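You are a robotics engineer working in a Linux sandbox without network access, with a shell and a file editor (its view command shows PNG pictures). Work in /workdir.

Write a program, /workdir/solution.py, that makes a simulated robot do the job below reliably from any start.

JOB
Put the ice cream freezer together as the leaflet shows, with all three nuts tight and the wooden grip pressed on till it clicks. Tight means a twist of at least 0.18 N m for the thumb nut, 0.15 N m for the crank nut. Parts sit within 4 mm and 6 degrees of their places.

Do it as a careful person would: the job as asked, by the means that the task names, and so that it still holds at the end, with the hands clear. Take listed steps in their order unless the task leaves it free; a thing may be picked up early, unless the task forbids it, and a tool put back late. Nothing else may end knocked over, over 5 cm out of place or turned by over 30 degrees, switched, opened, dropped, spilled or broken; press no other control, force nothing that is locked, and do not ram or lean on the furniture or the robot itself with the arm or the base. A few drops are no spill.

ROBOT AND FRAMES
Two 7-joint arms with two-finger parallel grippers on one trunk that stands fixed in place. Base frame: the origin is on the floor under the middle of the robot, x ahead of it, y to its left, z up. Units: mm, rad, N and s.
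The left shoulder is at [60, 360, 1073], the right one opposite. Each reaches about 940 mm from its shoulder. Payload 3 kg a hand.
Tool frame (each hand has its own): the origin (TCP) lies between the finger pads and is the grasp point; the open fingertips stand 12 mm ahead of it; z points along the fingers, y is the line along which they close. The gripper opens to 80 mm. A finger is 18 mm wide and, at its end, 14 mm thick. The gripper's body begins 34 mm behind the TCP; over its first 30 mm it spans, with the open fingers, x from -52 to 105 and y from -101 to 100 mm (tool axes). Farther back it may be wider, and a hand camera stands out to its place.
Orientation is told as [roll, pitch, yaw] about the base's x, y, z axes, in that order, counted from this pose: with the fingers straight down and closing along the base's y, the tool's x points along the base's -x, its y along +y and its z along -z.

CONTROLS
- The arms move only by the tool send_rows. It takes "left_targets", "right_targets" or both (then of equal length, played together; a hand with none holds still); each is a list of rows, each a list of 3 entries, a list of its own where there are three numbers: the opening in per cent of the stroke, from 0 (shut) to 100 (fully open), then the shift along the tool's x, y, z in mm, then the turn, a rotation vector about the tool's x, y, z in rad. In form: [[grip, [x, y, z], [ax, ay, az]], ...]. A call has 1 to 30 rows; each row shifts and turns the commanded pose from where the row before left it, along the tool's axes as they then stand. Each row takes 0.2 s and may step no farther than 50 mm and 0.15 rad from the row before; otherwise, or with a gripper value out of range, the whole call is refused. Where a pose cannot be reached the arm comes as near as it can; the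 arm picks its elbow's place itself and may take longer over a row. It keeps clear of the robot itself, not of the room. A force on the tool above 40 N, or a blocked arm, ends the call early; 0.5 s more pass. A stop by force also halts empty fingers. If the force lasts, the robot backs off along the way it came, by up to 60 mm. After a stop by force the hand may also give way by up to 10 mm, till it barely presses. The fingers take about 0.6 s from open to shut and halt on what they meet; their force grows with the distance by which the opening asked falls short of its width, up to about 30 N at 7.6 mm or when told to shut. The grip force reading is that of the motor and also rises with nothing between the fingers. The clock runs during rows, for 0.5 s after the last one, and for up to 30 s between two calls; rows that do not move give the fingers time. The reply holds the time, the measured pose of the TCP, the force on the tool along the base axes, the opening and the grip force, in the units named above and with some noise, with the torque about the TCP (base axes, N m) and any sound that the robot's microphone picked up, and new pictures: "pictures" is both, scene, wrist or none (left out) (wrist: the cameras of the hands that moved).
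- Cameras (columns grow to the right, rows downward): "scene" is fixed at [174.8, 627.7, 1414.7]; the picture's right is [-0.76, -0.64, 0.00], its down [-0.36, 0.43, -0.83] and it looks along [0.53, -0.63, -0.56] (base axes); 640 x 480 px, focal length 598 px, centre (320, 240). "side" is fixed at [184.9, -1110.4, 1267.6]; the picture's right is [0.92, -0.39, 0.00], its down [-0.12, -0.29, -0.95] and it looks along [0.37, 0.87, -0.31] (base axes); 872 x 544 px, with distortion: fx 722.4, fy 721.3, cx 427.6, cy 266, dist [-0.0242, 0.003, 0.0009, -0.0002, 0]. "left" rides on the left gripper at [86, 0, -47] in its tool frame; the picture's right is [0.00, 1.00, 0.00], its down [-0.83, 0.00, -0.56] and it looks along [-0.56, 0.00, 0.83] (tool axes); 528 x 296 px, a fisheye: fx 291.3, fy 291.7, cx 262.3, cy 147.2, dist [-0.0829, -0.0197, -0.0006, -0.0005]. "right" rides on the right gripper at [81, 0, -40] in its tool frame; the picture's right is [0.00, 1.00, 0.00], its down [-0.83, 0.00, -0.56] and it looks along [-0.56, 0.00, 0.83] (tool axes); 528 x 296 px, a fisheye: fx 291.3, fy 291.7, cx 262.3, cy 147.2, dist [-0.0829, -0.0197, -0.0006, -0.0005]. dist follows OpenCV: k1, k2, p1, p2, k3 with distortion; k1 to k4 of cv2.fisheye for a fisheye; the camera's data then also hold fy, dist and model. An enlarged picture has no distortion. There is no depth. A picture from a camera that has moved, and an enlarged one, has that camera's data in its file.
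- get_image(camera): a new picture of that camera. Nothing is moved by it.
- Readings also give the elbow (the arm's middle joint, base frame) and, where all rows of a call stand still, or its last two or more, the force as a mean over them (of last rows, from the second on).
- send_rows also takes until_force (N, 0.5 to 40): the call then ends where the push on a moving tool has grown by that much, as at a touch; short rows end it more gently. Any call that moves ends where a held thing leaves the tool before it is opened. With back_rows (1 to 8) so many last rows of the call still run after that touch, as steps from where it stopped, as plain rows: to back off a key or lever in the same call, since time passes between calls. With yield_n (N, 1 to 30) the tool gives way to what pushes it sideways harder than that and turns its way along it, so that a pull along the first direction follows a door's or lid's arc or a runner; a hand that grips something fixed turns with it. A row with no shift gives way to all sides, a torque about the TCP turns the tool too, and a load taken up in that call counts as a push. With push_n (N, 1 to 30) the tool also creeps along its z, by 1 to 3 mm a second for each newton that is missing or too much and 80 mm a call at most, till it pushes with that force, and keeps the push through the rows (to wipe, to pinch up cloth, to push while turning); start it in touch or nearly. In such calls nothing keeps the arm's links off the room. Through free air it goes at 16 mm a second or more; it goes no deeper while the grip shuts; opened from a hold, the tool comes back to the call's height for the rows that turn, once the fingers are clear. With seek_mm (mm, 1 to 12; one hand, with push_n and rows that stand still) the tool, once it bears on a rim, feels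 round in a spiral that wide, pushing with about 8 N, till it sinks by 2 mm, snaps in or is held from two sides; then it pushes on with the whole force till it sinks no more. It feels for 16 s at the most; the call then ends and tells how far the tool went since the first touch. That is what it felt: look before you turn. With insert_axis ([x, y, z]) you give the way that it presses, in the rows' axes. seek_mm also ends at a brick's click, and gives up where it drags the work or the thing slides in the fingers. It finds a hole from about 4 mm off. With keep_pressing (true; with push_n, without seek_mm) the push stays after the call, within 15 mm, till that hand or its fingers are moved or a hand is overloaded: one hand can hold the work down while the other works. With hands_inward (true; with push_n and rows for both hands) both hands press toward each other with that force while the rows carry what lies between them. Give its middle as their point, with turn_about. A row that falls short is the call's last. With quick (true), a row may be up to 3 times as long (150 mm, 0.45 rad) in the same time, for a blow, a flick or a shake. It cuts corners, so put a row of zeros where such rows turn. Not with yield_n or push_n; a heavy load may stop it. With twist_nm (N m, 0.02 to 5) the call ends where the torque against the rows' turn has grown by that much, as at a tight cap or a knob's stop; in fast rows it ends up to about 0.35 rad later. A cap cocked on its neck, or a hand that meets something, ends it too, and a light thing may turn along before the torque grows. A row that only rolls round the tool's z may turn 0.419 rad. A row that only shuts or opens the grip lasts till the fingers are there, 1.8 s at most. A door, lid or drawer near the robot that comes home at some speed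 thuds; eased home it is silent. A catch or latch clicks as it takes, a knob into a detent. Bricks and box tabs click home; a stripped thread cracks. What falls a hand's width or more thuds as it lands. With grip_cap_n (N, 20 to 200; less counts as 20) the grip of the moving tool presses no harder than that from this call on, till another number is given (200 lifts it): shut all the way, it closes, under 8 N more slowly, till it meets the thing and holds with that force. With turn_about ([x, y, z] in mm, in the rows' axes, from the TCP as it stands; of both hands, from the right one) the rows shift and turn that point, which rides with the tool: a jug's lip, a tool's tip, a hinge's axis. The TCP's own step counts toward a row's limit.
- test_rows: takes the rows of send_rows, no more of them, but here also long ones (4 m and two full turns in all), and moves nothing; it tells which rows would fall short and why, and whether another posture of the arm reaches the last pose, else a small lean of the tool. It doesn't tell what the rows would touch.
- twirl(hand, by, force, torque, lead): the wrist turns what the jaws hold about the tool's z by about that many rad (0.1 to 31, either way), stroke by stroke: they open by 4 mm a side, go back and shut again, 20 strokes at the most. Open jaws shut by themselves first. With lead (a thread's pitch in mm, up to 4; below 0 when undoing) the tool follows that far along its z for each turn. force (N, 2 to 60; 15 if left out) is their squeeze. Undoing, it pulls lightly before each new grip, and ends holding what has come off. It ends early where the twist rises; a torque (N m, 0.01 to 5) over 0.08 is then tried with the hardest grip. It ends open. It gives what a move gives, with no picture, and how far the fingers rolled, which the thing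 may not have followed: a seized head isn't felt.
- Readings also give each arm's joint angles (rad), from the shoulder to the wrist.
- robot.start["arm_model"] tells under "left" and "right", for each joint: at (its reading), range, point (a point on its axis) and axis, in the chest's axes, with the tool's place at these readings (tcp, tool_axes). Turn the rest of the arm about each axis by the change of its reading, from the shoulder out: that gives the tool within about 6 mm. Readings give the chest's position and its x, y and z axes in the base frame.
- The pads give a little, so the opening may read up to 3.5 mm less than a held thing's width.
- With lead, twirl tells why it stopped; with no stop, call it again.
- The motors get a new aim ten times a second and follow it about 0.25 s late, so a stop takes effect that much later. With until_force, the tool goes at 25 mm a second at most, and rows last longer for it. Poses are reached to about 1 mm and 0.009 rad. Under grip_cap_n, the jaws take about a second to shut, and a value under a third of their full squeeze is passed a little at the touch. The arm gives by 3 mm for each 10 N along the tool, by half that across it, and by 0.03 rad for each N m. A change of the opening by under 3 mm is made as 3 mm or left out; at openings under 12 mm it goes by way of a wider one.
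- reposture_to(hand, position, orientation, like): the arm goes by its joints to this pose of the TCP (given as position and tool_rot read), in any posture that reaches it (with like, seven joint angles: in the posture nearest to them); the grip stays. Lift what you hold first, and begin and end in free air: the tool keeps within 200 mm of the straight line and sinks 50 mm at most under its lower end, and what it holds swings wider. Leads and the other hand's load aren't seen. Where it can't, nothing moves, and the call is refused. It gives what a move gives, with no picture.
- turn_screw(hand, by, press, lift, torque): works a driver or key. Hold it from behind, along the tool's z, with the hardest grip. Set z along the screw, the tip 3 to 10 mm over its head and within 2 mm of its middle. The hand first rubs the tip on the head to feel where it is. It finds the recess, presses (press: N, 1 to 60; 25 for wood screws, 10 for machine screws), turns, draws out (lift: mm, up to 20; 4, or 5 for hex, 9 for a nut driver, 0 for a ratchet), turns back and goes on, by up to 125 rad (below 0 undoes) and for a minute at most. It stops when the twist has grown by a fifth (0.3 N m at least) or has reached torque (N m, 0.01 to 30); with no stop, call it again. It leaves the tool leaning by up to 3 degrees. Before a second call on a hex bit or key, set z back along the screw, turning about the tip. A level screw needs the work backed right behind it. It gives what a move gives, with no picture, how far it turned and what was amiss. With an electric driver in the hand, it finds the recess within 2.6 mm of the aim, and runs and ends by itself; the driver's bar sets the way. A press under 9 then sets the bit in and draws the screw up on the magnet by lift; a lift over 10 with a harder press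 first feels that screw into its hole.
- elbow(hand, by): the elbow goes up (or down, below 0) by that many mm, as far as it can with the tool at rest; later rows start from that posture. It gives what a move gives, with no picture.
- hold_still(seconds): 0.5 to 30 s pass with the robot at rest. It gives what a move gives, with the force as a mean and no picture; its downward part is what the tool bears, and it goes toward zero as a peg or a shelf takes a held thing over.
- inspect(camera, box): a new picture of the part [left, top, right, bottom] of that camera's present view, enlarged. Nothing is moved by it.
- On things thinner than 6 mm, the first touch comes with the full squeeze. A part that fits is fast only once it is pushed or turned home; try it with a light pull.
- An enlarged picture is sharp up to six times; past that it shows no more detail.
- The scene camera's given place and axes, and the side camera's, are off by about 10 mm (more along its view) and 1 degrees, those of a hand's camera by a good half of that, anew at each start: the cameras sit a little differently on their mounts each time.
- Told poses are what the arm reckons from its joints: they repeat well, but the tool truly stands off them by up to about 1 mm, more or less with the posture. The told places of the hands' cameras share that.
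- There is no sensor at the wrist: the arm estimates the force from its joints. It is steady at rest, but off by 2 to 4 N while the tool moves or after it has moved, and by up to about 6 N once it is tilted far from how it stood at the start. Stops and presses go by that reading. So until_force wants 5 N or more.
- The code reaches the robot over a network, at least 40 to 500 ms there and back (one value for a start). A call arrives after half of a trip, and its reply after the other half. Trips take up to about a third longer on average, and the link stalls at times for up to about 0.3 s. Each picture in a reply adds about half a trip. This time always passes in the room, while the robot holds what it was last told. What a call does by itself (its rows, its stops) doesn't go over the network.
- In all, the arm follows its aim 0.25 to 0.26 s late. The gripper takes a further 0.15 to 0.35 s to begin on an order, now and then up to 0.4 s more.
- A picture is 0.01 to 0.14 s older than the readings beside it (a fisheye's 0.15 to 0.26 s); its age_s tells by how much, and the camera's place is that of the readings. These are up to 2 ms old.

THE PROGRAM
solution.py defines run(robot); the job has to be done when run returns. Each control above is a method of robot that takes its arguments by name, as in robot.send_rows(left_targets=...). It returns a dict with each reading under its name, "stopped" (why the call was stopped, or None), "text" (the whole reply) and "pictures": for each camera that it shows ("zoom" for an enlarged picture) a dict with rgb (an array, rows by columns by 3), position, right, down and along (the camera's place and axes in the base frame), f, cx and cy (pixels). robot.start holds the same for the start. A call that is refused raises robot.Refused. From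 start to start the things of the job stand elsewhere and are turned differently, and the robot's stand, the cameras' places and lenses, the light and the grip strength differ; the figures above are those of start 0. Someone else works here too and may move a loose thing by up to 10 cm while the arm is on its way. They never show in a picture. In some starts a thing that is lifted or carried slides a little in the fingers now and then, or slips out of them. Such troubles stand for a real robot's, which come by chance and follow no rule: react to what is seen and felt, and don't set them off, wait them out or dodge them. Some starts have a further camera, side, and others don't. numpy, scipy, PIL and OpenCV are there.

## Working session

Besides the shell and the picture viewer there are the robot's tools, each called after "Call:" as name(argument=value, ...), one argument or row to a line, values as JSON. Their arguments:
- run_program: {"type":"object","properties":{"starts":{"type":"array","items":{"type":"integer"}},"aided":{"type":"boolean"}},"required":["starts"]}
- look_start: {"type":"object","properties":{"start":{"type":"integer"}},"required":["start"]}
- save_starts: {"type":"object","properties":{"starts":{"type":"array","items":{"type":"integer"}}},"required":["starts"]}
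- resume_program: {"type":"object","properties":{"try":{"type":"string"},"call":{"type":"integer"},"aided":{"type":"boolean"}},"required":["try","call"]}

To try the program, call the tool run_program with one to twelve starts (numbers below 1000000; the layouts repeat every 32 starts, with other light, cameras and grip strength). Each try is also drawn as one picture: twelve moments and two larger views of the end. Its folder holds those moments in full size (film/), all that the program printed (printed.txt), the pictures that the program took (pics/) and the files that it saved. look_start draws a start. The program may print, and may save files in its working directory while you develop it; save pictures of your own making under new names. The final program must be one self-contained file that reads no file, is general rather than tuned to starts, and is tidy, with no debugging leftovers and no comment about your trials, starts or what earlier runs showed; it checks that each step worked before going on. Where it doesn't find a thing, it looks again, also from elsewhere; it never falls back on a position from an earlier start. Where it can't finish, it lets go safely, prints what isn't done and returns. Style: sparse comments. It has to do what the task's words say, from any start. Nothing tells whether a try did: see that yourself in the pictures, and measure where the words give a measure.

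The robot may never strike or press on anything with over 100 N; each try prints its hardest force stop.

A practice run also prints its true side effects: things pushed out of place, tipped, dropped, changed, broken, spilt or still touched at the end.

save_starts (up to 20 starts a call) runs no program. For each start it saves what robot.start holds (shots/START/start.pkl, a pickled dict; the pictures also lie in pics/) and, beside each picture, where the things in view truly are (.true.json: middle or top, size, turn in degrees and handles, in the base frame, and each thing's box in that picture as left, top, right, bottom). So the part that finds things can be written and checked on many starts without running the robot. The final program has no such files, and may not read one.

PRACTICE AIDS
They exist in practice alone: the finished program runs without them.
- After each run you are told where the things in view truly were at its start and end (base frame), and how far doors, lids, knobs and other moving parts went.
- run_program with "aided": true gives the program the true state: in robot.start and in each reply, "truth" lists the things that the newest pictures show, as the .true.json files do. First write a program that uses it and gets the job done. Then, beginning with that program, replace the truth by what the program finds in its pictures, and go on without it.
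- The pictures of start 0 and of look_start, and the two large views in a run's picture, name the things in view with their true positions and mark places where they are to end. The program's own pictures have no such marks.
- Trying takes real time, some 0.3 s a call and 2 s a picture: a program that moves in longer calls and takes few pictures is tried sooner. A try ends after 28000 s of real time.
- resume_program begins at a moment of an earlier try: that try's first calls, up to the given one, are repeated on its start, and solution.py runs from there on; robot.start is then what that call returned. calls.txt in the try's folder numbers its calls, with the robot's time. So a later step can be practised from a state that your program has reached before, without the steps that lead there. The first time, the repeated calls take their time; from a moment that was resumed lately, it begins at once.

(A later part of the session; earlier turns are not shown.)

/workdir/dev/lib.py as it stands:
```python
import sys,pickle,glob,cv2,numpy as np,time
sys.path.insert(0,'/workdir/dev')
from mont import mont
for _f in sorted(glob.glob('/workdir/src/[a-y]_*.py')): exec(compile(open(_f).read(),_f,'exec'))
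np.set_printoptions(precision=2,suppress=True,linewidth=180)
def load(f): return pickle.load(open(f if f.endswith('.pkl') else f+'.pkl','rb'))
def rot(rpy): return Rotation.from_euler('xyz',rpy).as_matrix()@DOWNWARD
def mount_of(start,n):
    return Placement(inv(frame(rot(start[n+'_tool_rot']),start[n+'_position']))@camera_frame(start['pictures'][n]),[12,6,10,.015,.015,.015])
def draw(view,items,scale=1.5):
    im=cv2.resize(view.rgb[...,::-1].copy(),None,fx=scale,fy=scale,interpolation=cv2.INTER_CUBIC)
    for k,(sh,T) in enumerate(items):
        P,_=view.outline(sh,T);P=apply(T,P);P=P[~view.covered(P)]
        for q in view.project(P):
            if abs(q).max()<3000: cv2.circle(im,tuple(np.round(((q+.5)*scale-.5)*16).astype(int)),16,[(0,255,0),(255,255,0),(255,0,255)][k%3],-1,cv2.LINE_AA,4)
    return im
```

```bash
cd /workdir; cat src/e_hand.py
```

```text
# ---------------------------------------------------------------- hands

class Trouble(Exception):
    """A step did not work out."""


class Link:
    """The robot, with its latest readings and all that it has heard."""

    def __init__(self, robot):
        self.robot, self.readings, self.heard = robot, dict(robot.start), ''

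    def call(self, control, **arguments):
        try:
            reply = getattr(self.robot, control)(**arguments)
        except self.robot.Refused as refusal:
            raise Trouble(f'the robot refuses: {refusal}') from refusal
        self.readings.update(reply)
        self.heard += str(reply.get('heard', ''))
        return reply


BODY_BOXES = np.array([[(-22, -101, -50), (22, 101, -34)], [(-33, -101, -105), (33, 101, -50)],
                       [(30, -16, -110), (106, 16, -34)], [(-53, -30, -92), (-32, 30, -54)],
                       [(-88, -50, -150), (50, 50, -105)], [(-50, -50, -260), (50, 50, -150)]])


def hand_boxes(opening):
    gap = opening / 2
    fingers = [[(-9, gap, -6), (9, gap + 15, 12)], [(-9, -gap - 15, -6), (9, -gap, 12)],
               [(-10, gap + 8, -36), (10, gap + 26, -6)], [(-10, -gap - 26, -36), (10, -gap - 8, -6)]]
    return np.vstack([fingers, BODY_BOXES])


def box_distance(boxes, T, P):
    P = apply(inv(T), P)
    P = P[norm(P[:, :2], axis=1) < 136, None]
    return norm(np.maximum(boxes[:, 0] - P, P - boxes[:, 1]).clip(0), axis=2).min(initial=30)


@lru_cache(maxsize=None)
def spares(hold, shape):
    """Whether the open hand comes into the hold without touching the shape."""
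    poses = [shifted(hold.T, hold.way_out(hold.T) * distance) for distance in (0, 15, 30)]
    return min(box_distance(hand_boxes(hold.opening), T, shape.skin) for T in poses) > 1.5


@lru_cache(maxsize=None)
def righted(hold, part, upside_down):
    """The stance that the hold can turn a fallen part to: upright or nearly, or first on its side."""
    x, y, _ = np.cross(hold.T[:3, 1], UP)
    heading = np.arctan2(y, x) + pi * (hold.T[:3, 2] @ [x, y, 0] < 0)
    for k in range(3):
        stance = part.tipped(heading, pi / 2 * upside_down + k * SLANT)
        T = stance @ hold.T
        if T[2, 3] - sag(T, hold.opening) > 1.5 and lean_of(T) > pi - 1.1:
            return stance
    return None


def sag(T, opening):
    """How far the lowest point of the hand lies under the TCP."""
    return -(hand_boxes(opening) * T[2, :3]).min(1).sum(1).min()


class Hand:
    def __init__(self, link, name):
        self.link, self.name, self.side = link, name, 1 if name == 'right' else -1
        self.shoulder = np.array(link.readings['chest position']) + [60, -360 * self.side, 0]
        self.lens = link.readings['pictures'][name]
        self.mount = Placement(inv(self.T) @ camera_frame(self.lens), [12, 6, 10, 0.008, 0.008, 0.008])
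        self.jaws, self.still = 80.0, True
        self.load = self.hold = self.carried = None

    def reading(self, name):
        return np.array(self.link.readings[f'{self.name}_{name}'], float)

    @property
    def T(self):
        R = Rotation.from_euler('xyz', self.reading('tool_rot')).as_matrix()
        return frame(R @ DOWNWARD, self.reading('position'))

    def coordinates(self, T):
        """Position, swing off the vertical, and the yaw on the branch that the wrist can take."""
        R = T[:3, :3] @ DOWNWARD
        yaw, middle = yaw_of(R), self.easy_yaw(T)
        return np.r_[T[:3, 3], turn_of(R @ spin(-yaw * UP)), middle + wrap(yaw - middle)]

    def easy_yaw(self, T):
        x, y, _ = T[:3, 3] - self.shoulder
        return np.arctan2(y, x) + self.side * pi / 4

    def wrist(self, T):
        axis = T[:3, 2]
        flange = T[:3, 3] - 207 * axis
        inward = np.cross(axis, np.cross(self.shoulder - flange, axis))
        return flange + 88 * inward / norm(inward)

    def strain(self, T):
        """Zero for an easy pose, growing toward the limits of the arm and infinite past them."""
        stretch = norm(self.wrist(T) - self.shoulder)
        twist = abs(self.coordinates(T)[6] - self.easy_yaw(T))
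        if stretch > 706 or twist > 2.55:
            return np.inf
        return max(0, stretch - 670) / 3 + 10 * max(0, twist - 1.8) + twist

    def clearance(self, T, opening, P):
        """The room between the points and the hand at pose T, with its wrist and forearm."""
        wrist = self.wrist(T)
        axle = np.cross(T[:3, 2], wrist - T[:3, 3]) / 88
        if T[2, 3] - sag(T, opening) < TABLE + 1.5 or wrist[2] - 55 - 45 * abs(axle[2]) < TABLE:
            return 0.0
        P = P[(norm(P[:, :2] - T[:2, 3], axis=1) < 400) & (P[:, 2] > T[2, 3] - 110)]
        housing = off_line(P, wrist - 85 * axle, wrist + 85 * axle).min(initial=99) - 62
        forearm = off_line(P, wrist, self.shoulder + 200 * UP).min(initial=99) - 55
        return min(box_distance(hand_boxes(opening), T, P), housing, forearm)

    def rows(self, steps):
        return [[self.jaws / 0.8, step[:3, 3].tolist(), turn_of(step[:3, :3]).tolist()] for step in steps]

    def send(self, rows, **options):
        """Tells whether the rows were stopped, which is trouble unless the options ask for it."""
        self.still = False
        for k in range(0, len(rows), 30):
            stop = self.link.call('send_rows', **{self.name + '_targets': rows[k:k + 30]}, **options)['stopped']
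            if self.load and not self.holding:
                raise Trouble(f'the {self.load.part.name} slipped out of the fingers')
            if stop and not options:
                raise Trouble(stop)
            if stop:
                return True
        return False

    def between(self, start, goal, pace):
        """Poses on the way, which begins and ends gently."""
        a = self.coordinates(start)
        way = self.coordinates(goal) - a
        n = 1 + int(max(norm(way[:3]) / pace, (norm(way[3:6]) + abs(way[6])) / 0.09))
        t = np.arange(1, n + 1)[:, None] / n
        return [frame(spin(c[3:6]) @ spin(UP * c[6]) @ DOWNWARD, c[:3]) for c in a + way * t * t * (3 - 2 * t)]

    def route(self, goals, pace):
        poses = [self.T]
        for goal in goals:
            poses += self.between(poses[-1], goal, pace)
        return self.rows([inv(a) @ b for a, b in zip(poses, poses[1:])])

    def miss(self, T):
        step = inv(self.T) @ T
        return np.hypot(norm(step[:3, 3]), 70 * norm(turn_of(step[:3, :3])))

    def go(self, *poses, within=2.0, pace=30):
        for _ in range(4):
            self.send(self.route(poses, pace))
            poses = poses[-1:]
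            if self.miss(poses[0]) < within:
                return
        if self.miss(poses[0]) > within + 2:
            raise Trouble(f'the {self.name} hand falls short of its aim')

    def feel(self, T, force=7):
        """Goes slowly toward T; tells whether it touched something."""
        return self.send(self.route([T], 6), until_force=force)

    def twist(self, opening, angle, pace=0.4):
        """Rows that set the fingers and then follow a thread of 1 mm pitch through the angle."""
        self.jaws, n = opening, 1 + int(abs(angle) / pace)
        return self.rows([np.eye(4)] + [upright(z=angle / (2 * pi * n), yaw=angle / n)] * n)

    def bears(self, twist):
        """Whether what lies between the fingers withstands the twist."""
        reply = self.link.call('twirl', hand=self.name, by=0.8, force=60, torque=twist, lead=0.1)
        return 'torque asked' in (reply['stopped'] or '')

    def grip(self, opening):
        self.jaws = min(opening, 80)
        self.send(self.rows([np.eye(4)]))

    @property
    def holding(self):
        width = self.hold.width
        return max(1.5, width - 4) < self.reading('opening') < width + 3

    def rest(self):
        if not self.still:
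            self.link.call('hold_still', seconds=0.5)
            self.still = True

    def view(self, box):
        self.rest()
        picture = self.link.call('inspect', camera=self.name, box=[int(v) for v in box])['pictures']['zoom']
        view = View(picture, self.mount)
        view.covers.append((fingers_shape(self.reading('opening'))[0], view.tool))
        return view

    def look(self, P, margin):
        """An enlarged view of the points. Enlargements are square, so a strip sets their size."""
        self.rest()
        v = apply(inv(self.T @ self.mount.T), P)
        u = (v[:, :2] / v[:, 2:].clip(20)).clip(-1.1, 1.1)
        middle = ((u.min(0) + u.max(0)) / 2).clip((-0.9, -0.5), (0.9, 0.5))
        half = max(0.15, abs(u - middle).max() + margin / v[:, 2].mean())
        u = middle + [(-half, -0.02), (half, 0.02)]
        r = norm(u, axis=1, keepdims=True) + 1e-9
        t, (k1, k2) = np.arctan(r), self.lens['dist'][:2]
        u = u / r * t * (1 + k1 * t ** 2 + k2 * t ** 4) * self.lens['f'] + [self.lens['cx'], self.lens['cy']]
        rows, columns = self.lens['rgb'].shape[:2]
        row = np.clip(u[:, 1].mean(), 6, rows - 6)
        return self.view([max(u[0, 0], 0), row - 6, min(u[1, 0], columns), row + 6])

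    def view_fingers(self):
        return self.view([90, 230, 434, 296])

    def find_camera(self, views):
        """Finds the camera's true seat from views of the open fingers; gives the sights that tie it down."""
        edges = fingers_shape(80)[1]
        shifts = grid(spread(14, 1), spread(14, 1), spread(40, 2)) @ self.mount.guess[:3, :3].T
        dark, bright = grid([9], [-47.5, -43, 43, 47.5], [-4, 7]), grid([9], [-52, 52], [-4, 1, 6])
        score = 0
        for view in views:
            score += match(view, view.edge_maps(2), edges, view.tool, -shifts @ view.tool[:3, :3].T)
            for P, sign in ((bright, 1), (dark, -1)):
                u = np.round(view.project(apply(view.tool, P - shifts[:, None]))).astype(int).clip(0, view.size - 1)
                score += sign * np.log(view.soft.mean(2))[u[..., 1], u[..., 0]].mean(1)
        self.mount.offset[:3] = shifts[score.argmax()]
        sights = [Sight(view, edges, Placement(np.eye(4), np.zeros(6)), riding=True) for view in views]
        fit(sights, [self.mount], (6, 4, 3, 2.5))
        return sights
```

```bash
cd /workdir; cat src/f_bench.py
```

```text
# ---------------------------------------------------------------- keeping track of the things

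SURE = 0.62
LOOKOUTS = (680, 230), (610, 390), (640, 70)


class Bench:
    """What is known of the things on the table, and the ways to look at them."""

    def __init__(self, robot):
        self.link = Link(robot)
        self.left, self.right = self.hands = [Hand(self.link, name) for name in ('left', 'right')]
        self.things = [Thing(part) for part in
                       (TUB, BRIDGE, LID, CAN, CRANK, THUMB_NUT, THUMB_NUT, DASHER, GRIP, CRANK_NUT)]
        self.tub, self.bridge, self.lid, self.can, self.crank, *self.thumb_nuts = self.things[:7]
        self.dasher, self.grip, self.crank_nut = self.things[7:]
        self.tub.seat = np.eye(4)
        self.site, self.phantoms, self.failures = None, [], Counter()

    def others(self, thing=None):
        held = [hand.load for hand in self.hands]
        return [t for t in self.things if t is not thing and t.T is not None and t not in held]

    def loose(self, thing=None):
        return [t for t in self.others(thing) if t.seat is None]

    def scene(self, thing=None):
        return [(t.part.shape, t.T) for t in self.others(thing) if not (t if t.seat is None else self.tub).lost]

    def obstacles(self, thing=None):
        return skins(self.others(thing))

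    def place(self, thing, T):
        """Notes a thing's pose; what is mounted goes with the tub."""
        if thing is self.tub and thing.T is not None:
            for rider in self.others(thing):
                if rider.seat is not None:
                    rider.T = T @ inv(thing.T) @ rider.T
        thing.T, thing.lost = T, False

    def passes(self, hand, start, goal):
        """Whether the hand and its load keep well clear on the way. Low down, the ends may be tight."""
        P = self.obstacles()
        tree = cKDTree(P)
        for T in hand.between(start, goal, 10):
            room = hand.clearance(T, hand.hold.width if hand.load else hand.jaws, P)
            if hand.load:
                skin = apply(T @ hand.carried, hand.load.part.shape.skin)
                room = min(room, tree.query(skin, distance_upper_bound=30)[0].min(), 3 * (skin[:, 2].min() - TABLE))
            ends = [norm((T - end)[:3, 3]) for end in (start, goal) if end[2, 3] < TABLE + 50]
            if room < min([24] + [1 + distance / 5 for distance in ends]):
                return False
        return True

    def travel(self, hand, T, within=2.0):
        """Goes up, across and down to T: with a load as low as is safe, else above all loose things."""
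        start = hand.T
        height = max(start[2, 3] + 12, T[2, 3]) if hand.load else TABLE + 215
        while height < TABLE + 380 and not self.passes(hand, raised(start, height), raised(T, height)):
            height += 15
        hand.go(raised(start, height), raised(T, height), T, within=within)

    def park(self, hand):
        T = tool_pose((540, -460 * hand.side, 1080))
        if hand.miss(T) > 10:
            self.travel(hand, T, within=8)

    def call_up(self, hand):
        self.park(self.left if hand is self.right else self.right)

    def overview(self, hand, lookout=LOOKOUTS[0]):
        hand.jaws = 80
        self.travel(hand, tool_pose((lookout[0], -lookout[1] * hand.side, 1080), tilt=-0.35), within=8)
        return hand.view([72, 0, 452, 296])

    def search(self, thing, views, stances):
        part, others = thing.part, self.scene(thing)
        taken = [t.heart for t in self.others(thing) if not t.lost and t.seat is None] + self.phantoms
        found = [recognise(view, part, T, others) for view in views for stance in stances
                 for T in scan(view, part, stance, others)[:6]]
        found = [(T, score) for T, score in found
                 if all(norm((apply(T, part.heart) - spot)[:2]) > 18 for spot in taken)]
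        T, score = max(found, key=lambda item: item[1], default=(None, 0))
        if score > SURE:
            self.place(thing, T @ upright(yaw=pi) if thing is self.tub and yaw_of(T) > 0 else T)

    def review(self, view):
        """Checks the things on the table that the view should show, and looks for those that are lost."""
        for thing in self.others():
            if thing.lost or not thing.on_table:
                continue
            others = self.scene(thing)
            if view.shown(thing.part.shape, thing.T, others) > (0.3 if thing is self.tub else 0.8):
                T, score = recognise(view, thing.part, thing.T, others)
                if score > 0.5:
                    self.place(thing, T)
                thing.lost = score <= 0.5
        for thing in self.things:
            if thing.lost:
                self.search(thing, [view], thing.part.stances)
                thing.doubtful = len(thing.part.stances) > 1

    def study(self, thing):
        """Tells from two sides, close by, how a thing rests."""
        others, P = self.scene(thing), self.obstacles()

        def cost(hand, T):
            eye, heart = (T @ hand.mount.T)[:3, 3], thing.heart + ring(0, 0, 12, 8)
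            hidden = np.any([shape.hides(apply(inv(G), heart), apply(inv(G), eye)) for shape, G in others], axis=0)
            return hand.strain(T) + 30 * hidden.mean() + T[2, 3] / 40 + 99 * (hand.clearance(T, 80, P) < 24)

        poses = [tool_pose((*thing.heart[:2], z), yaw, tilt) for z in (thing.top + 90, TABLE + 270)
                 for yaw in COMPASS[::2] for tilt in (0, 0.3)]
        options = sorted(((hand, T) for hand in self.hands for T in poses), key=lambda option: cost(*option))
        hand, first = options[0]
        second = next(T for other, T in options if other is hand and abs(wrap(yaw_of(T @ inv(first)))) > 1.2)
        self.call_up(hand)
        hand.jaws, views = 80, []
        for T in (first, second):
            self.travel(hand, T, within=15)
            views.append(hand.look(thing.skin, 25))
        T, agreement = best_stance(views, thing.part, thing.heart, others)
        if agreement > 0.55:
            thing.T, thing.doubtful = T, False
        else:
            thing.lost = True
            self.phantoms.append(thing.heart)

    def find(self, thing):
        """Has a fresh look at the thing's side of the table, and goes on looking till it is found."""
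        hands = self.hands if thing.T is None or thing.T[1, 3] > 0 else self.hands[::-1]
        self.phantoms = []
        for lookout in LOOKOUTS:
            for hand in hands:
                self.call_up(hand)
                self.review(self.overview(hand, lookout))
                if thing.doubtful and not thing.lost:
                    self.study(thing)
                if not thing.lost:
                    return
        raise Trouble(f'the {thing.part.name} is nowhere to be seen')

    def get_bearings(self):
        """Finds where the cameras truly sit, from the fingers and the tub, and then all things."""
        fingers = [[hand.view_fingers()] for hand in self.hands]
        views = []
        for hand in self.hands:
            hand.go(tool_pose((hand.T[0, 3], -hand.side * LOOKOUTS[0][1], 1080)), within=8)
        for hand, seen in zip(self.hands, fingers):
            views.append(self.overview(hand))
            seen[:] = hand.find_camera(seen + [hand.view_fingers()])
        self.search(self.tub, views, TUB.stances)
        if self.tub.lost:
            self.find(self.tub)
        for hand, seen in zip(self.hands, fingers):
            self.call_up(hand)
            x, y = np.clip(self.tub.T[:2, 3], (680, -60), (810, 60))
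            tub, sights = Placement(self.tub.T, (9, 9, 0.5, 0.001, 0.001, 0.05)), []
            for T in (tool_pose((x - 70, y - 30 * hand.side, 1030)),
                      frame(spin([0, -0.4, 0]), (x - 110, y - 10 * hand.side, 1030)) @ tool_pose(0, 2.6 * hand.side)):
                hand.go(T)
                sights.append(Sight(hand.look(self.tub.skin, 10), TUB.shape, tub, trust=0.05))
            fit(seen + sights, [hand.mount, tub], (8, 6, 4, 3, 2.5))
            self.place(self.tub, tub.T)
        for thing in self.things:
            if thing.lost:
                self.search(thing, views, thing.part.stances[:1])
        for thing in self.things:
            if thing.lost:
                with suppress(Trouble):
                    self.find(thing)

    def measure(self, hand, thing, views, pivot, reach=6, rise=2, lean=0.002):
        """Fits a thing in close views; the arm's own errors go into its pose."""
        turn = 0.06 * bool(thing.part.period_in(thing.T))
        turns = [UP * a + thing.T[:3, 1] * b for a in spread(turn, 0.03) for b in spread(0.12 * (lean > 0.05), 0.06)]
        T, agreement = locate(views, thing.part.shape, thing.T, pivot, (reach, reach, rise), turns,
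                              (reach, reach, rise, lean, lean, turn), behind=self.scene(thing))
        if agreement < 0.5:
            thing.lost = thing.seat is None
            raise Trouble(f'the {thing.part.name} is not where it was expected')
        self.place(thing, T)


# ---------------------------------------------------------------- taking and moving things

SPOTS = np.arange(500, 1000, 5), np.arange(-650, 650, 5)


class Handler(Bench):
    """Takes things, stands them up and clears the way, so that the tub stands at a site in easy reach."""

    def effort(self, hand, hold, T, P, least=5, rises=(0, 30, 70, 120)):
        """How awkward it is to get to tool pose T and away among the points; infinite where it can't be done."""
        strain, room = max(hand.strain(T), hand.strain(shifted(T, hold.way_out(T) * rises[-1]))), np.inf
        for way in {tuple(rise * way) for rise in rises for way in (UP, hold.way_out(T))}:
            if strain < np.inf and room >= least:
                room = min(room, hand.clearance(shifted(T, way), hold.opening, P))
        return strain + 2 * max(0, 22 - room) + 15 * self.failures[hand, hold] if room >= least else np.inf

    def grasps(self, part, T, holds, P, least=5):
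        """The ways to take a part that stands at T, as (effort, hand, hold)."""
        for hold in holds:
            tool = T @ hold.T
            tilt = pi - lean_of(tool)
            if tilt < 1.2 and abs(tool[2, 1]) < 0.2 and spares(hold, part.shape):
                for hand in self.hands:
                    effort = self.effort(hand, hold, tool, P, least) + 50 * tilt
                    if effort < np.inf:
                        yield effort, hand, hold

    def best_grasps(self, thing, holds, least=5):
        grasps = self.grasps(thing.part, thing.T, holds, self.obstacles(thing), least)
        return sorted(grasps, key=lambda option: option[0])

    def take(self, hand, thing, hold):
        def pose(distance):
            T = thing.T @ hold.T
            return shifted(T, hold.way_out(T) * distance)

        self.call_up(hand)
        hand.jaws, views = hold.opening, []
        hover = 24 + ((thing.skin - pose(0)[:3, 3]) @ hold.way_out(pose(0))).max()
        self.failures[hand, hold] += 1
        for distance, reach in ((hover + 60, 10), (hover, 4)):
            hand.go(pose(distance)) if views else self.travel(hand, pose(distance))
            views.append(hand.look(thing.skin, 12))
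            self.measure(hand, thing, views, thing.heart, reach)
        hand.go(pose(hover - 8), within=0.6)
        if hand.feel(pose(0)):
            raise Trouble(f'something is in the way of the fingers at the {thing.part.name}')
        hand.go(pose(0), within=0.7)
        hand.grip(0)
        hand.hold, hand.carried = hold, inv(hand.T) @ thing.T
        if not hand.holding:
            raise Trouble(f'the fingers missed the {thing.part.name}')
        self.failures[hand, hold] -= 1
        hand.carried = shifted(hand.carried, [0, -(hand.carried @ hold.T)[1, 3], 0])
        hand.load = thing

    def let_go(self, hand, T):
        """Opens the fingers and draws them clear of the thing, which then stands at T."""
        thing, hand.load = hand.load, None
        self.place(thing, T)
        hand.grip(hand.hold.opening)
        way = hand.hold.way_out(hand.T)
        hand.go(shifted(hand.T, way * (30 + ((thing.skin - hand.T[:3, 3]) @ way).max())), pace=15, within=4)

    def set_down(self, hand, place):
        T = place @ inv(hand.carried)
        if apply(hand.T @ hand.carried, hand.load.part.shape.skin)[:, 2].min() > TABLE + 15:
            hand.go(raised(hand.T, TABLE + 320), within=8)
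        self.travel(hand, shifted(T, UP * 12))
        hand.feel(shifted(T, UP * -6), 6)
        self.let_go(hand, place)

    def in_way(self, skin, place):
        """Whether the tub would come too near to the points on its way to the place."""
        limit = 128 if skin[:, 2].max() > TABLE + 120 else min(98, off_way(skin, self.tub.T, self.tub.T).min() - 1)
        return off_way(skin, self.tub.T, place).min() < limit

    def handy(self, thing, T, P, least):
        """Whether the thing could be taken from T to be mounted or righted, among the points and beside the freezer."""
        part, freezer = thing.part, [TUB.shape.skin]
        if thing not in (self.can, self.dasher, self.bridge):
            freezer += [BRIDGE.shape.skin + 135 * UP, DASHER.shape.skin + 23 * UP]
        if lean_of(T) > 0.5:
            holds = [hold for hold in part.pinches if righted(hold, part, lean_of(T) > 2.5) is not None]
        else:
            holds, T = part.holds, upright(*T[:2, 3], TABLE, yaw_of(T))
        return any(self.grasps(part, T, holds, np.vstack([P, apply(self.site, np.vstack(freezer))]), least))

    def free_places(self, thing, hand, stance):
        """Poses in this stance with room round them, off the tub's way and the table's edge, the nearest first."""
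        spots, skin = grid(*SPOTS), apply(stance, thing.part.shape.skin)
        room = np.minimum(off_way(spots, self.tub.T, self.site) - 150, spots[:, 0] - TABLE_X[0] - 35)
        for other in self.others(thing):
            margin = 50 if max(skin[:, 2].max(), other.top - TABLE) > 60 else 22
            room = np.minimum(room, cKDTree(other.skin[:, :2]).query(spots)[0] - margin)
        places = grid(np.arange(580, 861, 15), np.arange(-495, 496, 15), spread(pi / 2, pi / 6))
        places = places[norm(places[:, :2] - hand.shoulder[:2], axis=1) < 740]
        P = (places @ [1, 1j, 0])[:, None] + np.exp(1j * places[:, 2:]) * (skin[::1 + len(skin) // 60] @ [1, 1j, 0])
        cells = [np.searchsorted(axis[:-1], values) for axis, values in zip(SPOTS, (P.real, P.imag))]
        room = room.reshape(len(SPOTS[0]), -1)[tuple(cells)].min(1)
        cost = norm(places[:, :2] - thing.heart[:2], axis=1) + 20 * abs(places[:, 2]) - 5 * room.clip(0, 25)
        return (upright(x, y, TABLE, turn) @ stance for x, y, turn in places[room > 0][np.argsort(cost[room > 0])])

    def free_place(self, thing, hand, hold, stance):
        """The nearest place that is free and handy, and that the hold can bring the thing to."""
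        turn = hand.coordinates(thing.T @ hold.T)[6] - hand.coordinates(stance @ hold.T)[6]
        P = self.obstacles(thing)
        for T in islice(self.free_places(thing, hand, upright(yaw=turn) @ stance), 0, 1500, 5):
            if self.effort(hand, hold, T @ hold.T, P, 10) < 30 and self.handy(thing, T, P, 14):
                return T
        return None

    def moves(self, thing):
        """Lists of ways to carry the thing off, as (effort, hand, hold, stance to end in); the better kinds first."""
        part = thing.part
        if thing.fallen:
            grasps = self.best_grasps(thing, part.pinches, 3)
            stances = [righted(hold, part, lean_of(thing.T) > 2.5) for _, _, hold in grasps]
            yield [(effort + 150 * lean_of(stance), hand, hold, stance)
                   for (effort, hand, hold), stance in zip(grasps, stances) if stance is not None]
        stance = min(part.stances, key=lambda stance: norm(stance[2, :3] - thing.T[2, :3]))
        for holds in (part.holds, part.pinches):
            yield [(*grasp, stance) for grasp in self.best_grasps(thing, holds, 3)]

    def relocate(self, thing):
        """Carries the thing to a free place; tells whether there was a way."""
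        fallen = thing.fallen
        for moves in self.moves(thing):
            options = []
            for hand in self.hands:
                own = sorted((move for move in moves if move[1] is hand), key=lambda move: move[0])
                for effort, _, hold, stance in own[:2] + own[2:12:4]:
                    place = self.free_place(thing, hand, hold, stance)
                    if place is not None:
                        options.append((effort + 0.2 * norm((place - thing.T)[:2, 3]), hand, hold, place))
            if options:
                _, hand, hold, place = min(options, key=lambda option: option[0])
                self.take(hand, thing, hold)
                self.set_down(hand, place)
                thing.lost = fallen
                return True
        return False

    def drag_tub(self, places):
        """Drags the tub to the first of the places that it can be brought to; tells whether there was one."""
        tub, P = self.tub, skins(self.loose())
        grasps = self.best_grasps(tub, TUB.holds)
        for place in places:
            options = [(effort + self.effort(hand, hold, place @ hold.T, P) + 40 * (hold.width > 20), hand, hold)
                       for effort, hand, hold in grasps
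                       if all(hand.clearance(T, hold.width, P) > 5
                              for T in hand.between(tub.T @ hold.T, place @ hold.T, 25))]
            effort, hand, hold = min(options, key=lambda option: option[0], default=(np.inf, None, None))
            if effort < np.inf:
                self.take(hand, tub, hold)
                hand.go(upright(*place[:2, 3], tub.T[2, 3], yaw_of(place)) @ inv(hand.carried), pace=8, within=3)
                self.let_go(hand, place)
                tub.lost = True
                self.find(tub)
                return True
        return False

    def make_room(self, thing):
        """Moves the neighbour that hems the thing in the most and can be moved."""
        tree = cKDTree(thing.skin[:, :2])
        gaps = {t: tree.query(t.skin[:, :2])[0].min() - (t.top - TABLE) / 2 for t in [self.tub, *self.loose(thing)]}
        for neighbour in sorted(gaps, key=gaps.get)[:3]:
            if neighbour is self.tub:
                places = [shifted(self.tub.T, way) for way in grid(spread(120, 30), spread(120, 30), [0])]
                places = [T for T in places if 640 < T[0, 3] < 810 and norm((T - self.tub.T)[:3, 3]) > 50
                          and not any(self.in_way(t.skin, T) for t in self.loose())]
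                if self.drag_tub(sorted(places, key=lambda T: -tree.query(T[:2, 3])[0])[:12]):
                    return
            elif not neighbour.lost and self.relocate(neighbour):
                return
        raise Trouble(f'there is no room to take the {thing.part.name}')

    def move_aside(self, thing):
        for _ in range(4):
            if thing.lost or thing.on_table:
                self.find(thing)
            if self.relocate(thing):
                return
            self.make_room(thing)
        raise Trouble(f'the {thing.part.name} cannot be moved')

    def choose_site(self):
        """Both hands work over the tub's middle, and the right one brings a nut to either stud."""
        jobs = (self.left, 0, 330), (self.right, 0, 300), (self.right, 102, 200), (self.right, -102, 200)
        tub, hearts = self.tub.T, np.array([t.heart for t in self.loose()]).reshape(-1, 3)

        def cost(site):
            strain = sum(hand.strain(tool_pose(apply(site, (x, 0, z)), hand.easy_yaw(site))) for hand, x, z in jobs)
            crowding = (190 - off_way(hearts, tub, site)).clip(0).sum()
            return strain + 0.1 * norm((site - tub)[:3, 3]) + 20 * abs(yaw_of(inv(site) @ tub)) + 0.3 * crowding

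        return min((upright(x, y, TABLE, yaw_of(tub) + turn)
                    for x, y, turn in grid(np.arange(660, 761, 10), spread(50, 10), spread(0.3, 0.15))), key=cost)

    def bring_tub(self):
        """Clears the tub's way and draws it to its site, unless it stands there."""
        self.site = self.choose_site() if self.site is None else self.site
        if norm((self.site - self.tub.T)[:2, 3]) < 20 and abs(yaw_of(inv(self.site) @ self.tub.T)) < 0.3:
            return
        for thing in sorted(self.loose(), key=lambda t: -t.top):
            if self.in_way(thing.skin, self.site):
                self.move_aside(thing)
            elif not self.handy(thing, thing.T, np.zeros((0, 3)), 10):
                self.find(thing)
                self.relocate(thing)
        self.find(self.tub)
        if any(self.in_way(t.skin, self.site) for t in self.loose()):
            raise Trouble("something has come into the tub's way")
        if not self.drag_tub([self.site]):
            self.move_aside(min(self.loose(), key=lambda t: off_way(t.skin, self.tub.T, self.site).min() - t.top))
            raise Trouble('there was no room to take hold of the tub')

    def recover(self):
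        """Leaves both hands empty and clear of the things."""
        for hand in self.hands:
            thing = hand.load
            if thing and thing is not self.tub and hand.holding:
                try:
                    place = thing.T if thing.on_table else self.free_place(thing, hand, hand.hold, np.eye(4))
                    self.set_down(hand, thing.T if place is None else place)
                except Trouble:
                    if hand.load and hand.holding:
                        hand.feel(shifted(hand.T, UP * (TABLE - hand.T[2, 3])))
            if thing:
                thing.lost, hand.load = True, None
            hand.grip(max(hand.jaws, hand.reading('opening') + 12))
            hand.go(raised(hand.T, 1020), within=30)
```

```bash
cd /workdir; cat src/g_job.py
```

```text
# ---------------------------------------------------------------- the leaflet's steps

CRANK_YAW = -pi / 3
THREAD = 6


class Joint:
    """How a thing goes to its seat in the tub's frame.

    At `clear` above the seat it moves freely, and held `aside` it lets the camera see the guides
    within `span` of the seat. Each stage is a guide to follow and the height to go down to.
    """

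    def __init__(self, thing, seat, clear, aside, span, *stages):
        self.thing, self.seat, self.stages = thing, seat, stages
        self.clear, self.aside, self.span = clear, aside, span
        self.guides = list(dict.fromkeys(guide for guide, _ in stages))
        self.way = None

    def goal(self, turn, guide=None, rise=0.0):
        seats = [g.T @ inv(g.seat) @ self.seat for g in (guide or self.guides[-1], self.guides[-1])]
        return upright(*seats[0][:3, 3] + UP * rise, yaw_of(seats[1]) + turn)

    def peeks(self, T):
        return [shifted(T, UP * self.clear + side * self.aside * T[:3, 1]) for side in (1, -1)]

    def focus(self, guide):
        P = guide.skin
        P = P[norm(P[:, :2] - self.goal(0, guide)[:2, 3], axis=1) < self.span]
        return P[P[:, 2] > P[:, 2].max() - 45]


class Job(Handler):
    def steps(self):
        tub, can, dasher, crank = self.tub, self.can, self.dasher, self.crank
        arm = upright(z=178, yaw=CRANK_YAW)

        def mounting(thing, *joint):
            return f'mounting the {thing.part.name}', partial(self.mount, Joint(thing, *joint))

        yield 'finding the parts', self.get_bearings
        yield 'drawing the tub within reach', self.bring_tub
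        yield mounting(can, upright(z=20), 155, 30, 120, (tub, 17), (tub, 0))
        yield mounting(dasher, upright(z=23, yaw=CRANK_YAW), 152, 45, 45, (can, 121), (can, 60), (can, 0))
        yield mounting(self.lid, upright(z=130), 90, 62, 45, (dasher, 80), (dasher, 40), (can, 20), (can, 10))
        yield mounting(self.bridge, upright(z=135), 82, 40, 120, (dasher, 50), (dasher, 31), (tub, 28), (tub, 0))
        for nut, x in zip(self.thumb_nuts, (102, -102)):
            yield mounting(nut, upright(x, z=148), 28, 30, 20, (tub, 16), (tub, 0))
            yield 'tightening the thumb nut', partial(self.tighten_thumb_nut, nut)
        yield mounting(crank, arm, 42, 35, 10, (dasher, 31), (dasher, 14), (dasher, 0))
        yield mounting(self.crank_nut, upright(z=196), 28, 35, 10, (dasher, 13), (dasher, 0))
        yield 'tightening the crank nut', self.tighten_crank_nut
        yield mounting(self.grip, arm @ upright(80, z=13), 40, 32, 15, (crank, 29), (crank, 0))
        yield 'pressing the wooden grip on', self.press_grip
        yield 'setting the crank as shown', self.set_crank

    def plan(self, joint):
        """The easiest way to take the thing and mount it: hand, hold and the turn about its seat."""
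        thing, P = joint.thing, self.obstacles(joint.thing)
        turns = np.arange(0, 2 * pi - 0.01, thing.part.period or pi / 12)
        last = joint.stages[-1][1]
        best, choice = np.inf, None
        for effort, hand, hold in [] if thing.fallen else self.best_grasps(thing, thing.part.holds):
            if effort >= best:
                break
            for turn in turns:
                T = joint.goal(turn) @ hold.T
                total = effort + max(hand.strain(peek) for peek in joint.peeks(T))
                if total < best:
                    total += self.effort(hand, hold, shifted(T, UP * last), P, 0.5, (0, 25, joint.clear))
                if total < best:
                    best, choice = total, (hand, hold, turn)
        return choice

    def prepare(self, joint):
        """Finds the thing, and moves it where that is needed, till there is a plan."""
        thing = joint.thing
        for _ in range(5):
            self.bring_tub()
            if thing.lost or thing.on_table:
                self.find(thing)
            choice = self.plan(joint)
            if choice:
                return choice
            self.move_aside(thing)
        raise Trouble(f'there is no way to mount the {thing.part.name}')

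    def mount(self, joint):
        try:
            joint.way = hand, hold, turn = self.prepare(joint)
        except Trouble:
            if not (joint.way and joint.thing.lost):
                raise
            # It may have slipped onto its seat.
            self.confirm(joint)
            return
        self.take(hand, joint.thing, hold)
        for _ in range(3):
            self.take_aim(hand, joint, turn)
            if self.insert(hand, joint, turn):
                break
        else:
            raise Trouble(f'the {joint.thing.part.name} does not go on')
        self.let_go(hand, hand.T @ hand.carried)
        self.confirm(joint)

    def confirm(self, joint):
        thing, goal, (hand, hold, turn) = joint.thing, joint.goal(0), joint.way
        self.call_up(hand)
        thing.T, views = goal, []
        P = thing.skin[thing.skin[:, 2] > thing.top - 45]
        for T in joint.peeks(joint.goal(turn) @ hold.T):
            hand.go(raised(hand.T, T[2, 3]), T)
            views.append(hand.look(P, 10))
        self.measure(hand, thing, views, P.mean(0), rise=8, lean=0.1 if thing in (self.lid, self.crank) else 0.002)
        error = (thing.T - goal)[:3, 3]
        if norm(error[:2]) > 3.5 or abs(error[2]) > 3 or lean_of(thing.T) > (0.2 if thing is self.crank else 0.06):
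            raise Trouble(f'the {thing.part.name} does not sit properly')
        thing.seat = joint.seat

    def take_aim(self, hand, joint, turn):
        """Measures the guides and the thing in the hand, from either side of the seat."""
        thing, views = joint.thing, {t: [] for t in (joint.thing, *joint.guides)}
        for k, T in enumerate(joint.peeks(joint.goal(turn) @ inv(hand.carried))):
            hand.go(T) if k else self.travel(hand, T)
            views[thing].append(hand.look(apply(hand.T @ hand.carried, thing.part.shape.skin), 6))
            for guide in joint.guides:
                views[guide].append(hand.look(joint.focus(guide), 10))
        turns = spread(0.12, 0.04)[:, None] * [0, 1, 0]
        hand.carried, agreement = locate(views.pop(thing), thing.part.shape, hand.carried, np.zeros(3), (4, 0, 6), turns,
                                         (1, 0.3, 1, 0.01, 0.03, 0.01), riding=True)
        if agreement < 0.5:
            raise Trouble(f'the {thing.part.name} has shifted in the fingers')
        for guide in joint.guides[::-1]:
            for view in views[guide]:
                view.covers.append((thing.part.shape, view.tool @ hand.carried))
            self.measure(hand, guide, views[guide], joint.focus(guide).mean(0))

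    def insert(self, hand, joint, turn):
        """Lowers the thing stage by stage; tells whether it came down to its seat."""
        def pose(guide, rise):
            return joint.goal(turn, guide, rise) @ inv(hand.carried)

        hand.go(pose(joint.guides[0], joint.clear))
        hand.go(pose(*joint.stages[0]), within=0.35, pace=15)
        for guide, rise in joint.stages[1:]:
            goal = pose(guide, rise)
            if hand.feel(shifted(goal, UP * (-4 if rise == 0 else 0))) and hand.T[2, 3] > goal[2, 3] + 2.5:
                hand.go(raised(hand.T, pose(guide, joint.clear)[2, 3]), pace=10)
                return False
        return True

    def regard(self, hand, thing, T, **slack):
        """Measures a mounted thing on the way down to tool pose T."""
        views = []
        for rise in (90, 35):
            hand.go(shifted(T, UP * rise)) if views else self.travel(hand, shifted(T, UP * rise))
            views.append(hand.look(thing.skin, 10))
        self.measure(hand, thing, views, thing.heart, **slack)

    def screw(self, hand, nut, yaw, sweep, twist):
        """Turns the nut down in strokes round the tool's yaw, till it bears the twist and the fingers slip on it."""
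        def strokes(turns, pace):
            for _ in range(round(turns * 2 * pi / sweep)):
                hand.send(hand.twist(opening, hand.coordinates(hand.T)[6] - hand.coordinates(T)[6])
                          + hand.twist(0, sweep, pace))
                if not hand.holding:
                    raise Trouble(f'the fingers missed the {nut.part.name}')

        hand.hold = nut.part.holds[0]
        hand.jaws = opening = hand.hold.width + 9
        self.regard(hand, nut, tool_pose(nut.T[:3, 3] + 17 * UP, yaw), rise=6)
        seated = self.tub.T[2, 3] + nut.seat[2, 3] - THREAD
        T = tool_pose(nut.T[:3, 3] + 14.5 * UP, yaw + sweep / 2)
        hand.go(shifted(T, UP * 24), within=0.5)
        if hand.feel(T):
            raise Trouble(f'something is in the way of the fingers at the {nut.part.name}')
        hand.go(T, within=0.6)
        strokes(min(nut.T[2, 3] - seated, THREAD) - 0.7, 0.4)
        strokes(1, 0.2)
        for _ in range(5):
            strokes(1, 0.2)
            hand.send(hand.twist(opening, -sweep / 2 - 0.4))
            if hand.bears(twist + 0.01):
                break
        else:
            raise Trouble(f'the {nut.part.name} does not get tight')
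        strokes(0.7, 0.2)
        hand.grip(opening)
        hand.go(shifted(hand.T, UP * 50), pace=15)
        nut.T[2, 3] = seated

    def tighten(self, nut, hand, yaw, sweep, twist, lever, width):
        """The other hand stands round the lever like a fork, so that nothing turns along with the nut."""
        fork = self.left if hand is self.right else self.right
        x, y, _ = self.tub.T[:3, 3] - lever
        T = tool_pose(lever, np.arctan2(y, x), 0.85)
        back = shifted(T, -45 * T[:3, 2])
        self.call_up(fork)
        fork.jaws = width + 20
        self.travel(fork, back, within=0.8)
        try:
            if fork.feel(T):
                raise Trouble(f'something is in the way of the {fork.name} fingers')
            fork.grip(width + 4)
            self.screw(hand, nut, yaw, sweep, twist)
        finally:
            fork.grip(width + 20)
            fork.go(back, pace=10)
        self.park(hand)

    def tighten_thumb_nut(self, nut):
        x, y, _ = (self.tub.T - nut.T)[:3, 3]
        ear = apply(self.tub.T, (-1.04 * nut.seat[0, 3], 0, 134))
        self.tighten(nut, self.left if y < 0 else self.right, np.arctan2(y, x), 2.2, 0.18, ear, 28)

    def regard_crank(self):
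        self.call_up(self.right)
        self.right.jaws = 60
        T = tool_pose(apply(self.crank.T, (50, 0, 60)), yaw_of(self.crank.T) + pi)
        self.regard(self.right, self.crank, T, reach=10, rise=6, lean=0.1)

    def tighten_crank_nut(self):
        self.regard_crank()
        crank, nut = self.crank, self.crank_nut
        self.tighten(nut, self.left, yaw_of(crank.T), 1.6, 0.15, apply(crank.T, (80, 0, 9)), 25)
        crank.T = upright(*nut.T[:3, 3] - 12 * UP, yaw_of(crank.T))
        self.regard_crank()

    def press_grip(self):
        hand, grip, yaw = self.right, self.grip, yaw_of(self.crank.T) + pi
        self.call_up(hand)
        hand.jaws = 40
        self.regard(hand, grip, tool_pose(grip.T[:3, 3] + 35 * UP, yaw))
        hand.grip(0)
        T = tool_pose(apply(grip.T, (0, 0, 54)), yaw)
        hand.go(shifted(T, UP * 8), within=0.5)
        self.link.heard, free = '', hand.reading('contact_force')[2]
        hand.feel(shifted(T, UP * -10), 6)
        for _ in range(25):
            hand.send(hand.rows([upright(z=1)] * 2 + [np.eye(4)] * 2))
            if hand.reading('contact_force')[2] - free > (24 if self.link.heard else 33):
                break
        else:
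            raise Trouble('the wooden grip does not bear a press')
        hand.go(shifted(T, UP * 40), pace=10)

    def set_crank(self):
        """Leads the crank by its wooden grip to where the leaflet shows it."""
        hand, crank = self.right, self.crank
        self.find(self.tub)
        for _ in range(3):
            self.regard_crank()
            error = wrap(yaw_of(self.tub.T) + CRANK_YAW - yaw_of(crank.T))
            if abs(error) < 0.04:
                return
            hub, hold = upright(*crank.T[:3, 3], yaw_of(crank.T)), tool_pose((80, 0, 47), pi)
            hand.jaws = 44
            hand.go(shifted(hub @ hold, UP * 30), within=0.8)
            if hand.feel(hub @ hold):
                raise Trouble('something is in the way of the fingers at the wooden grip')
            hand.grip(28)
            hand.go(hub @ upright(yaw=error + 0.01 * np.sign(error)) @ hold, pace=5, within=1)
            hand.grip(44)
            hand.go(shifted(hand.T, UP * 40))
            crank.T = hub @ upright(yaw=error)
            self.grip.T = crank.T @ upright(80, z=12)
        raise Trouble('the crank does not stay where it is led')

    def work(self):
        steps = list(self.steps())
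        for k, (name, step) in enumerate(steps):
            if not self.attempt(name, step):
                print('Not done:', ', '.join(name for name, _ in steps[k:]))
                with suppress(Trouble):
                    self.recover()
                break
        for hand in self.hands:
            with suppress(Trouble):
                self.park(hand)

    def attempt(self, name, step):
        for again in range(6):
            try:
                if again:
                    self.recover()
                if again and self.site is not None:
                    self.find(self.tub)
                step()
                return True
            except Trouble as trouble:
                print(f'While {name}: {trouble}.')
        return False


def run(robot):
    Job(robot).work()
```

```bash
cd /workdir; ls runs | tail -20; ls runs/030_start33 | grep -v fit | head -30; cat dev/z_debug.py 2>/dev/null || cat src/z_debug.py; cat dev/build.py
```

```text
029_start14
029_start15
029_start16
029_start17
029_start18
029_start3
029_start4
029_start9
030_start19
030_start21
030_start27
030_start32
030_start33
030_start35
030_start36
030_start37
030_start40
030_start42
030_start43
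030_start45
calls.txt
film
film.png
log.txt
pics
printed.txt
solution.py
state0.pkl
state137.pkl
state173.pkl
state235.pkl
state279.pkl
state29.pkl
state332.pkl
state381.pkl
state418.pkl
state463.pkl
state505.pkl
state541.pkl
state99.pkl


# ================================================================ debug hooks
import pickle, time, traceback
np.set_printoptions(precision=2, suppress=True, linewidth=200)
_J = {}
_LOG = None
_print = print
def print(*a, **k):
    _print(*a, **k)
    if 'file' not in k: _say('!!!', *a)
def _p(T): return f'[{T[0,3]:.1f} {T[1,3]:.1f} {T[2,3]:.1f} y{np.degrees(yaw_of(T)):.1f} l{np.degrees(lean_of(T)):.1f}]'
def _t(T): return _p(T @ frame(DOWNWARD))
def _say(*a):
    j = _J.get('j'); print(f"{j.link.readings['clock']:.0f} c{_J.get('n',0)}" if j else '', *a, file=_LOG, flush=True)
def _wrap(cls, name, before=None, after=None):
    f = getattr(cls, name)
    def g(self, *a, **k):
        if before: before(self, *a, **k)
        r = f(self, *a, **k)
        if after: after(self, r, *a, **k)
        return r
    setattr(cls, name, g)
def _call(self, r, control, **k):
    _J['n'] = _J.get('n', 0) + 1
    if r.get('heard'): _say('   HEARD', r['heard'])
    if r.get('stopped') and 'until_force' not in k and control != 'twirl': _say('   STOP', r['stopped'][:150])
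    if control != 'inspect':
        x = [l[:300] for l in r['text'].split('\n') if not l.startswith(('left_','right_','chest','clock','stopped in row','heard','stops so far')) and l.strip() and 'joints allow' not in l]
        if x: _say('   TEXT', x)
_wrap(Link, 'call', after=_call)
_wrap(Job, 'attempt', lambda s, name, step: (_J.update(j=s), _say('=====', name, time.strftime('%H:%M:%S'), round(time.process_time())), _snap(s)))
def _snap(s):
    st = dict(things=[(t.T, t.seat, t.lost) for t in s.things], site=s.site, mounts=[(h.mount.guess, h.mount.offset) for h in s.hands], jaws=[h.jaws for h in s.hands], lens=[{k: v for k, v in h.lens.items() if k != 'rgb'} for h in s.hands])
    pickle.dump(st, open(f"state{_J.get('n',0)}.pkl", 'wb'))
_wrap(Bench, 'get_bearings', after=lambda s, r: [_say(h.name, h.mount.offset * [1,1,1,100,100,100]) for h in s.hands])
_wrap(Bench, 'search', after=lambda s, r, t, v, st: _say('search', t.part.name, 'LOST' if t.lost else _p(t.T), round(_J.pop('best', 0), 2)))
_wrap(Handler, 'take', lambda s, h, t, o: _say('take', h.name, t.part.name, _p(t.T), 'tool', _t(t.T @ o.T)), lambda s, r, h, t, o: _say('  held', h.reading('opening'), h.reading('contact_force'), _p(o.T @ h.carried)))
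_wrap(Handler, 'set_down', after=lambda s, r, h, p: _say('set down', _p(p)))
_wrap(Bench, 'study', after=lambda s, r, t: _say('studied', t.part.name, 'LOST' if t.lost else _p(t.T)))
_wrap(Handler, 'make_room', lambda s, t: _say('make room', t.part.name))
_wrap(Handler, 'drag_tub', after=lambda s, r, p: _say('dragged', r, 'site', _p(s.site), 'tub', _p(s.tub.T)))
_wrap(Job, 'take_aim', after=lambda s, r, h, j, turn: _say('  in hand', _p(h.hold.T @ h.carried), 'goals', *[_p(j.goal(turn, g)) for g in j.guides]))
_wrap(Hand, 'feel', lambda s, T, *a: _J.update(f0=s.reading('contact_force')), lambda s, r, T, *a: _say('  feel', 'TOUCH' if r else 'free', _t(s.T), 'off', s.T[:3, 3] - T[:3, 3], 'F', s.reading('contact_force') - _J['f0'], 'o', s.reading('opening')))
_wrap(Hand, 'bears', after=lambda s, r, t: _say('  bears', t, r, _t(s.T)))
_wrap(Job, 'confirm', after=lambda s, r, j: _say('  confirmed', (j.thing.T - j.goal(0))[:3, 3], _p(j.thing.T)))
_wrap(Job, 'press_grip', after=lambda s, r: _say('  pressed', s.link.heard))
_locate, _recognise = locate, recognise
def recognise(view, part, T, others):
    _J['quiet'] = True; r = _recognise(view, part, T, others); _J['quiet'] = False
    _J['best'] = max(_J.get('best', 0), r[1]); return r
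def locate(views, shape, T, pivot, reach, turns, slack, riding=False, behind=(), **kw):
    r = _locate(views, shape, T, pivot, reach, turns, slack, riding, behind, **kw)
    if not _J.get('quiet'):
        name = [t.part.name for t in _J['j'].things if t.part.shape is shape][0]; k = _J['k'] = _J.get('k', 0) + 1
        d = apply(r[0] @ inv(T), pivot) - pivot
        _say(f"  fit{k} {name}{' (held)' if riding else ''} agree {r[1]:.2f} shift", d, 'turn', np.degrees(turn_of((r[0] @ inv(T))[:3, :3])))
        ims = []
        for v in views:
            W = (v.tool if riding else np.eye(4)) @ r[0]; im = v.rgb[..., ::-1].copy()
            P = apply(W, v.outline(shape, W)[0]); P = P[~v.covered(P, behind)]
            for q in v.project(P):
                if abs(q).max() < 3000: cv2.circle(im, tuple(np.round(q * 16).astype(int)), 14, (0, 255, 0), -1, cv2.LINE_AA, 4)
            ims.append(im)
        cv2.imwrite(f'fit{k:03d}.jpg', np.hstack(ims))
        if SAVE: pickle.dump(dict(name=name, T=T, pivot=pivot, reach=reach, turns=turns, slack=slack, riding=riding, result=r, behind=[([t.part.name for t in _J['j'].things if t.part.shape is s][0], G) for s, G in behind],
            views=[dict(png=cv2.imencode('.jpg', v.rgb, [1, 97])[1], f=v.f, centre=v.centre, tool=v.tool, mount=v.mount.T, opening=v.opening, load=v.covers[1][1] if len(v.covers) > 1 else None) for v in views], held=[h.load.part.name for h in _J['j'].hands if h.load]), open(f'fit{k:03d}.pkl', 'wb'))
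    return r
_wrap(Hand, 'view', after=lambda s, r, box: setattr(r, 'opening', s.reading('opening')))
SAVE = False
def run(robot):
    global _LOG
    _LOG = open('log.txt', 'w'); _J['t0'] = time.time()
    try:
        if RESUME:
            st = pickle.loads(RESUME[0]); robot.start['pictures'] = {n: dict(l, rgb=np.zeros((296, 528, 3))) for n, l in zip(('left', 'right'), st['lens'])}
            for k, v in robot.hold_still(seconds=0.5).items():
                if k != 'pictures': robot.start[k] = v
        j = Job(robot)
        if RESUME:
            for t, (T, seat, lost) in zip(j.things, st['things']): t.T, t.seat, t.lost = T, seat, lost
            for h, (g, o), jaws in zip(j.hands, st['mounts'], st['jaws']): h.mount = Placement(g, h.mount.slack); h.mount.offset = o; h.jaws = jaws
            j.site = st['site']; steps = list(j.steps())[RESUME[1]:RESUME[2]]; j.steps = lambda: steps
        j.work(); _say('END')
    except Exception:
        print(traceback.format_exc()[-600:])
"""build.py [final] | [resume RUN CALL FIRST LAST] ; extra patch in dev/patch.py if 'patch' given"""
import glob,sys
a=sys.argv[1:];s=''.join(open(f).read() for f in sorted(glob.glob('/workdir/src/[a-y]_*.py')))
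if 'final' not in a:
    s+=open('/workdir/dev/z_debug.py').read()
    s+='RESUME = '+(repr((open(f'/workdir/runs/{a[1]}/state{a[2]}.pkl','rb').read(),int(a[3]),int(a[4]))) if a and a[0]=='resume' else 'None')+'\n'
    if 'patch' in a: s+=open('/workdir/dev/patch.py').read()
compile(s,'solution.py','exec');open('/workdir/solution.py','w').write(s);print(len(s.split('\n')),'lines')
```

```bash
cd /workdir; grep -n "STEP\|While" runs/030_start33/log.txt | cut -c1-200 | head -40; tail -3 /tmp/drop1.txt | cut -c1-200; pgrep -af fake.py
```

```text
69:414 c188 !!! While mounting the lid: the lid slipped out of the fingers.
171:1377 c597 !!! While tightening the crank nut: stopped in row 15 (left hand): the held thing left the tool; the commanded pose is now the measured one.
175:1425 c616 !!! While tightening the crank nut: the crank arm is not where it was expected.
177:1456 c631 !!! While tightening the crank nut: the crank arm is not where it was expected.
179:1487 c646 !!! While tightening the crank nut: the crank arm is not where it was expected.
181:1518 c661 !!! While tightening the crank nut: the crank arm is not where it was expected.
183:1551 c677 !!! While tightening the crank nut: the crank arm is not where it was expected.
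145 39s rows 3161 carry 351 r:crank arm up12 d98; l:tub; DROP thumb nut lean0 d121 at [ 664. -121.]; l:tub[ear]; r:thumb nut up12 d91; l:tub[ear] {'mounting the thumb nut: hand-bridge': 2}
146 35s rows 3116 carry 376 r:crank arm up12 d58; r:thumb nut up12 d114; l:tub; DROP crank arm lean90 d126 at [730. -97.]; r:crank arm(52) up28 d115 lean8 tilt30 
147 61s rows 3378 carry 395 r:bridge(45) up12 d162 lean0 tilt45; r:thumb nut(15) up132 d84 lean0 tilt15; l:tub; DROP wooden grip lean0 d123 at [663. -93.]; l:tub[ear]; r:wooden grip up12 d81; l:tub[ea
```

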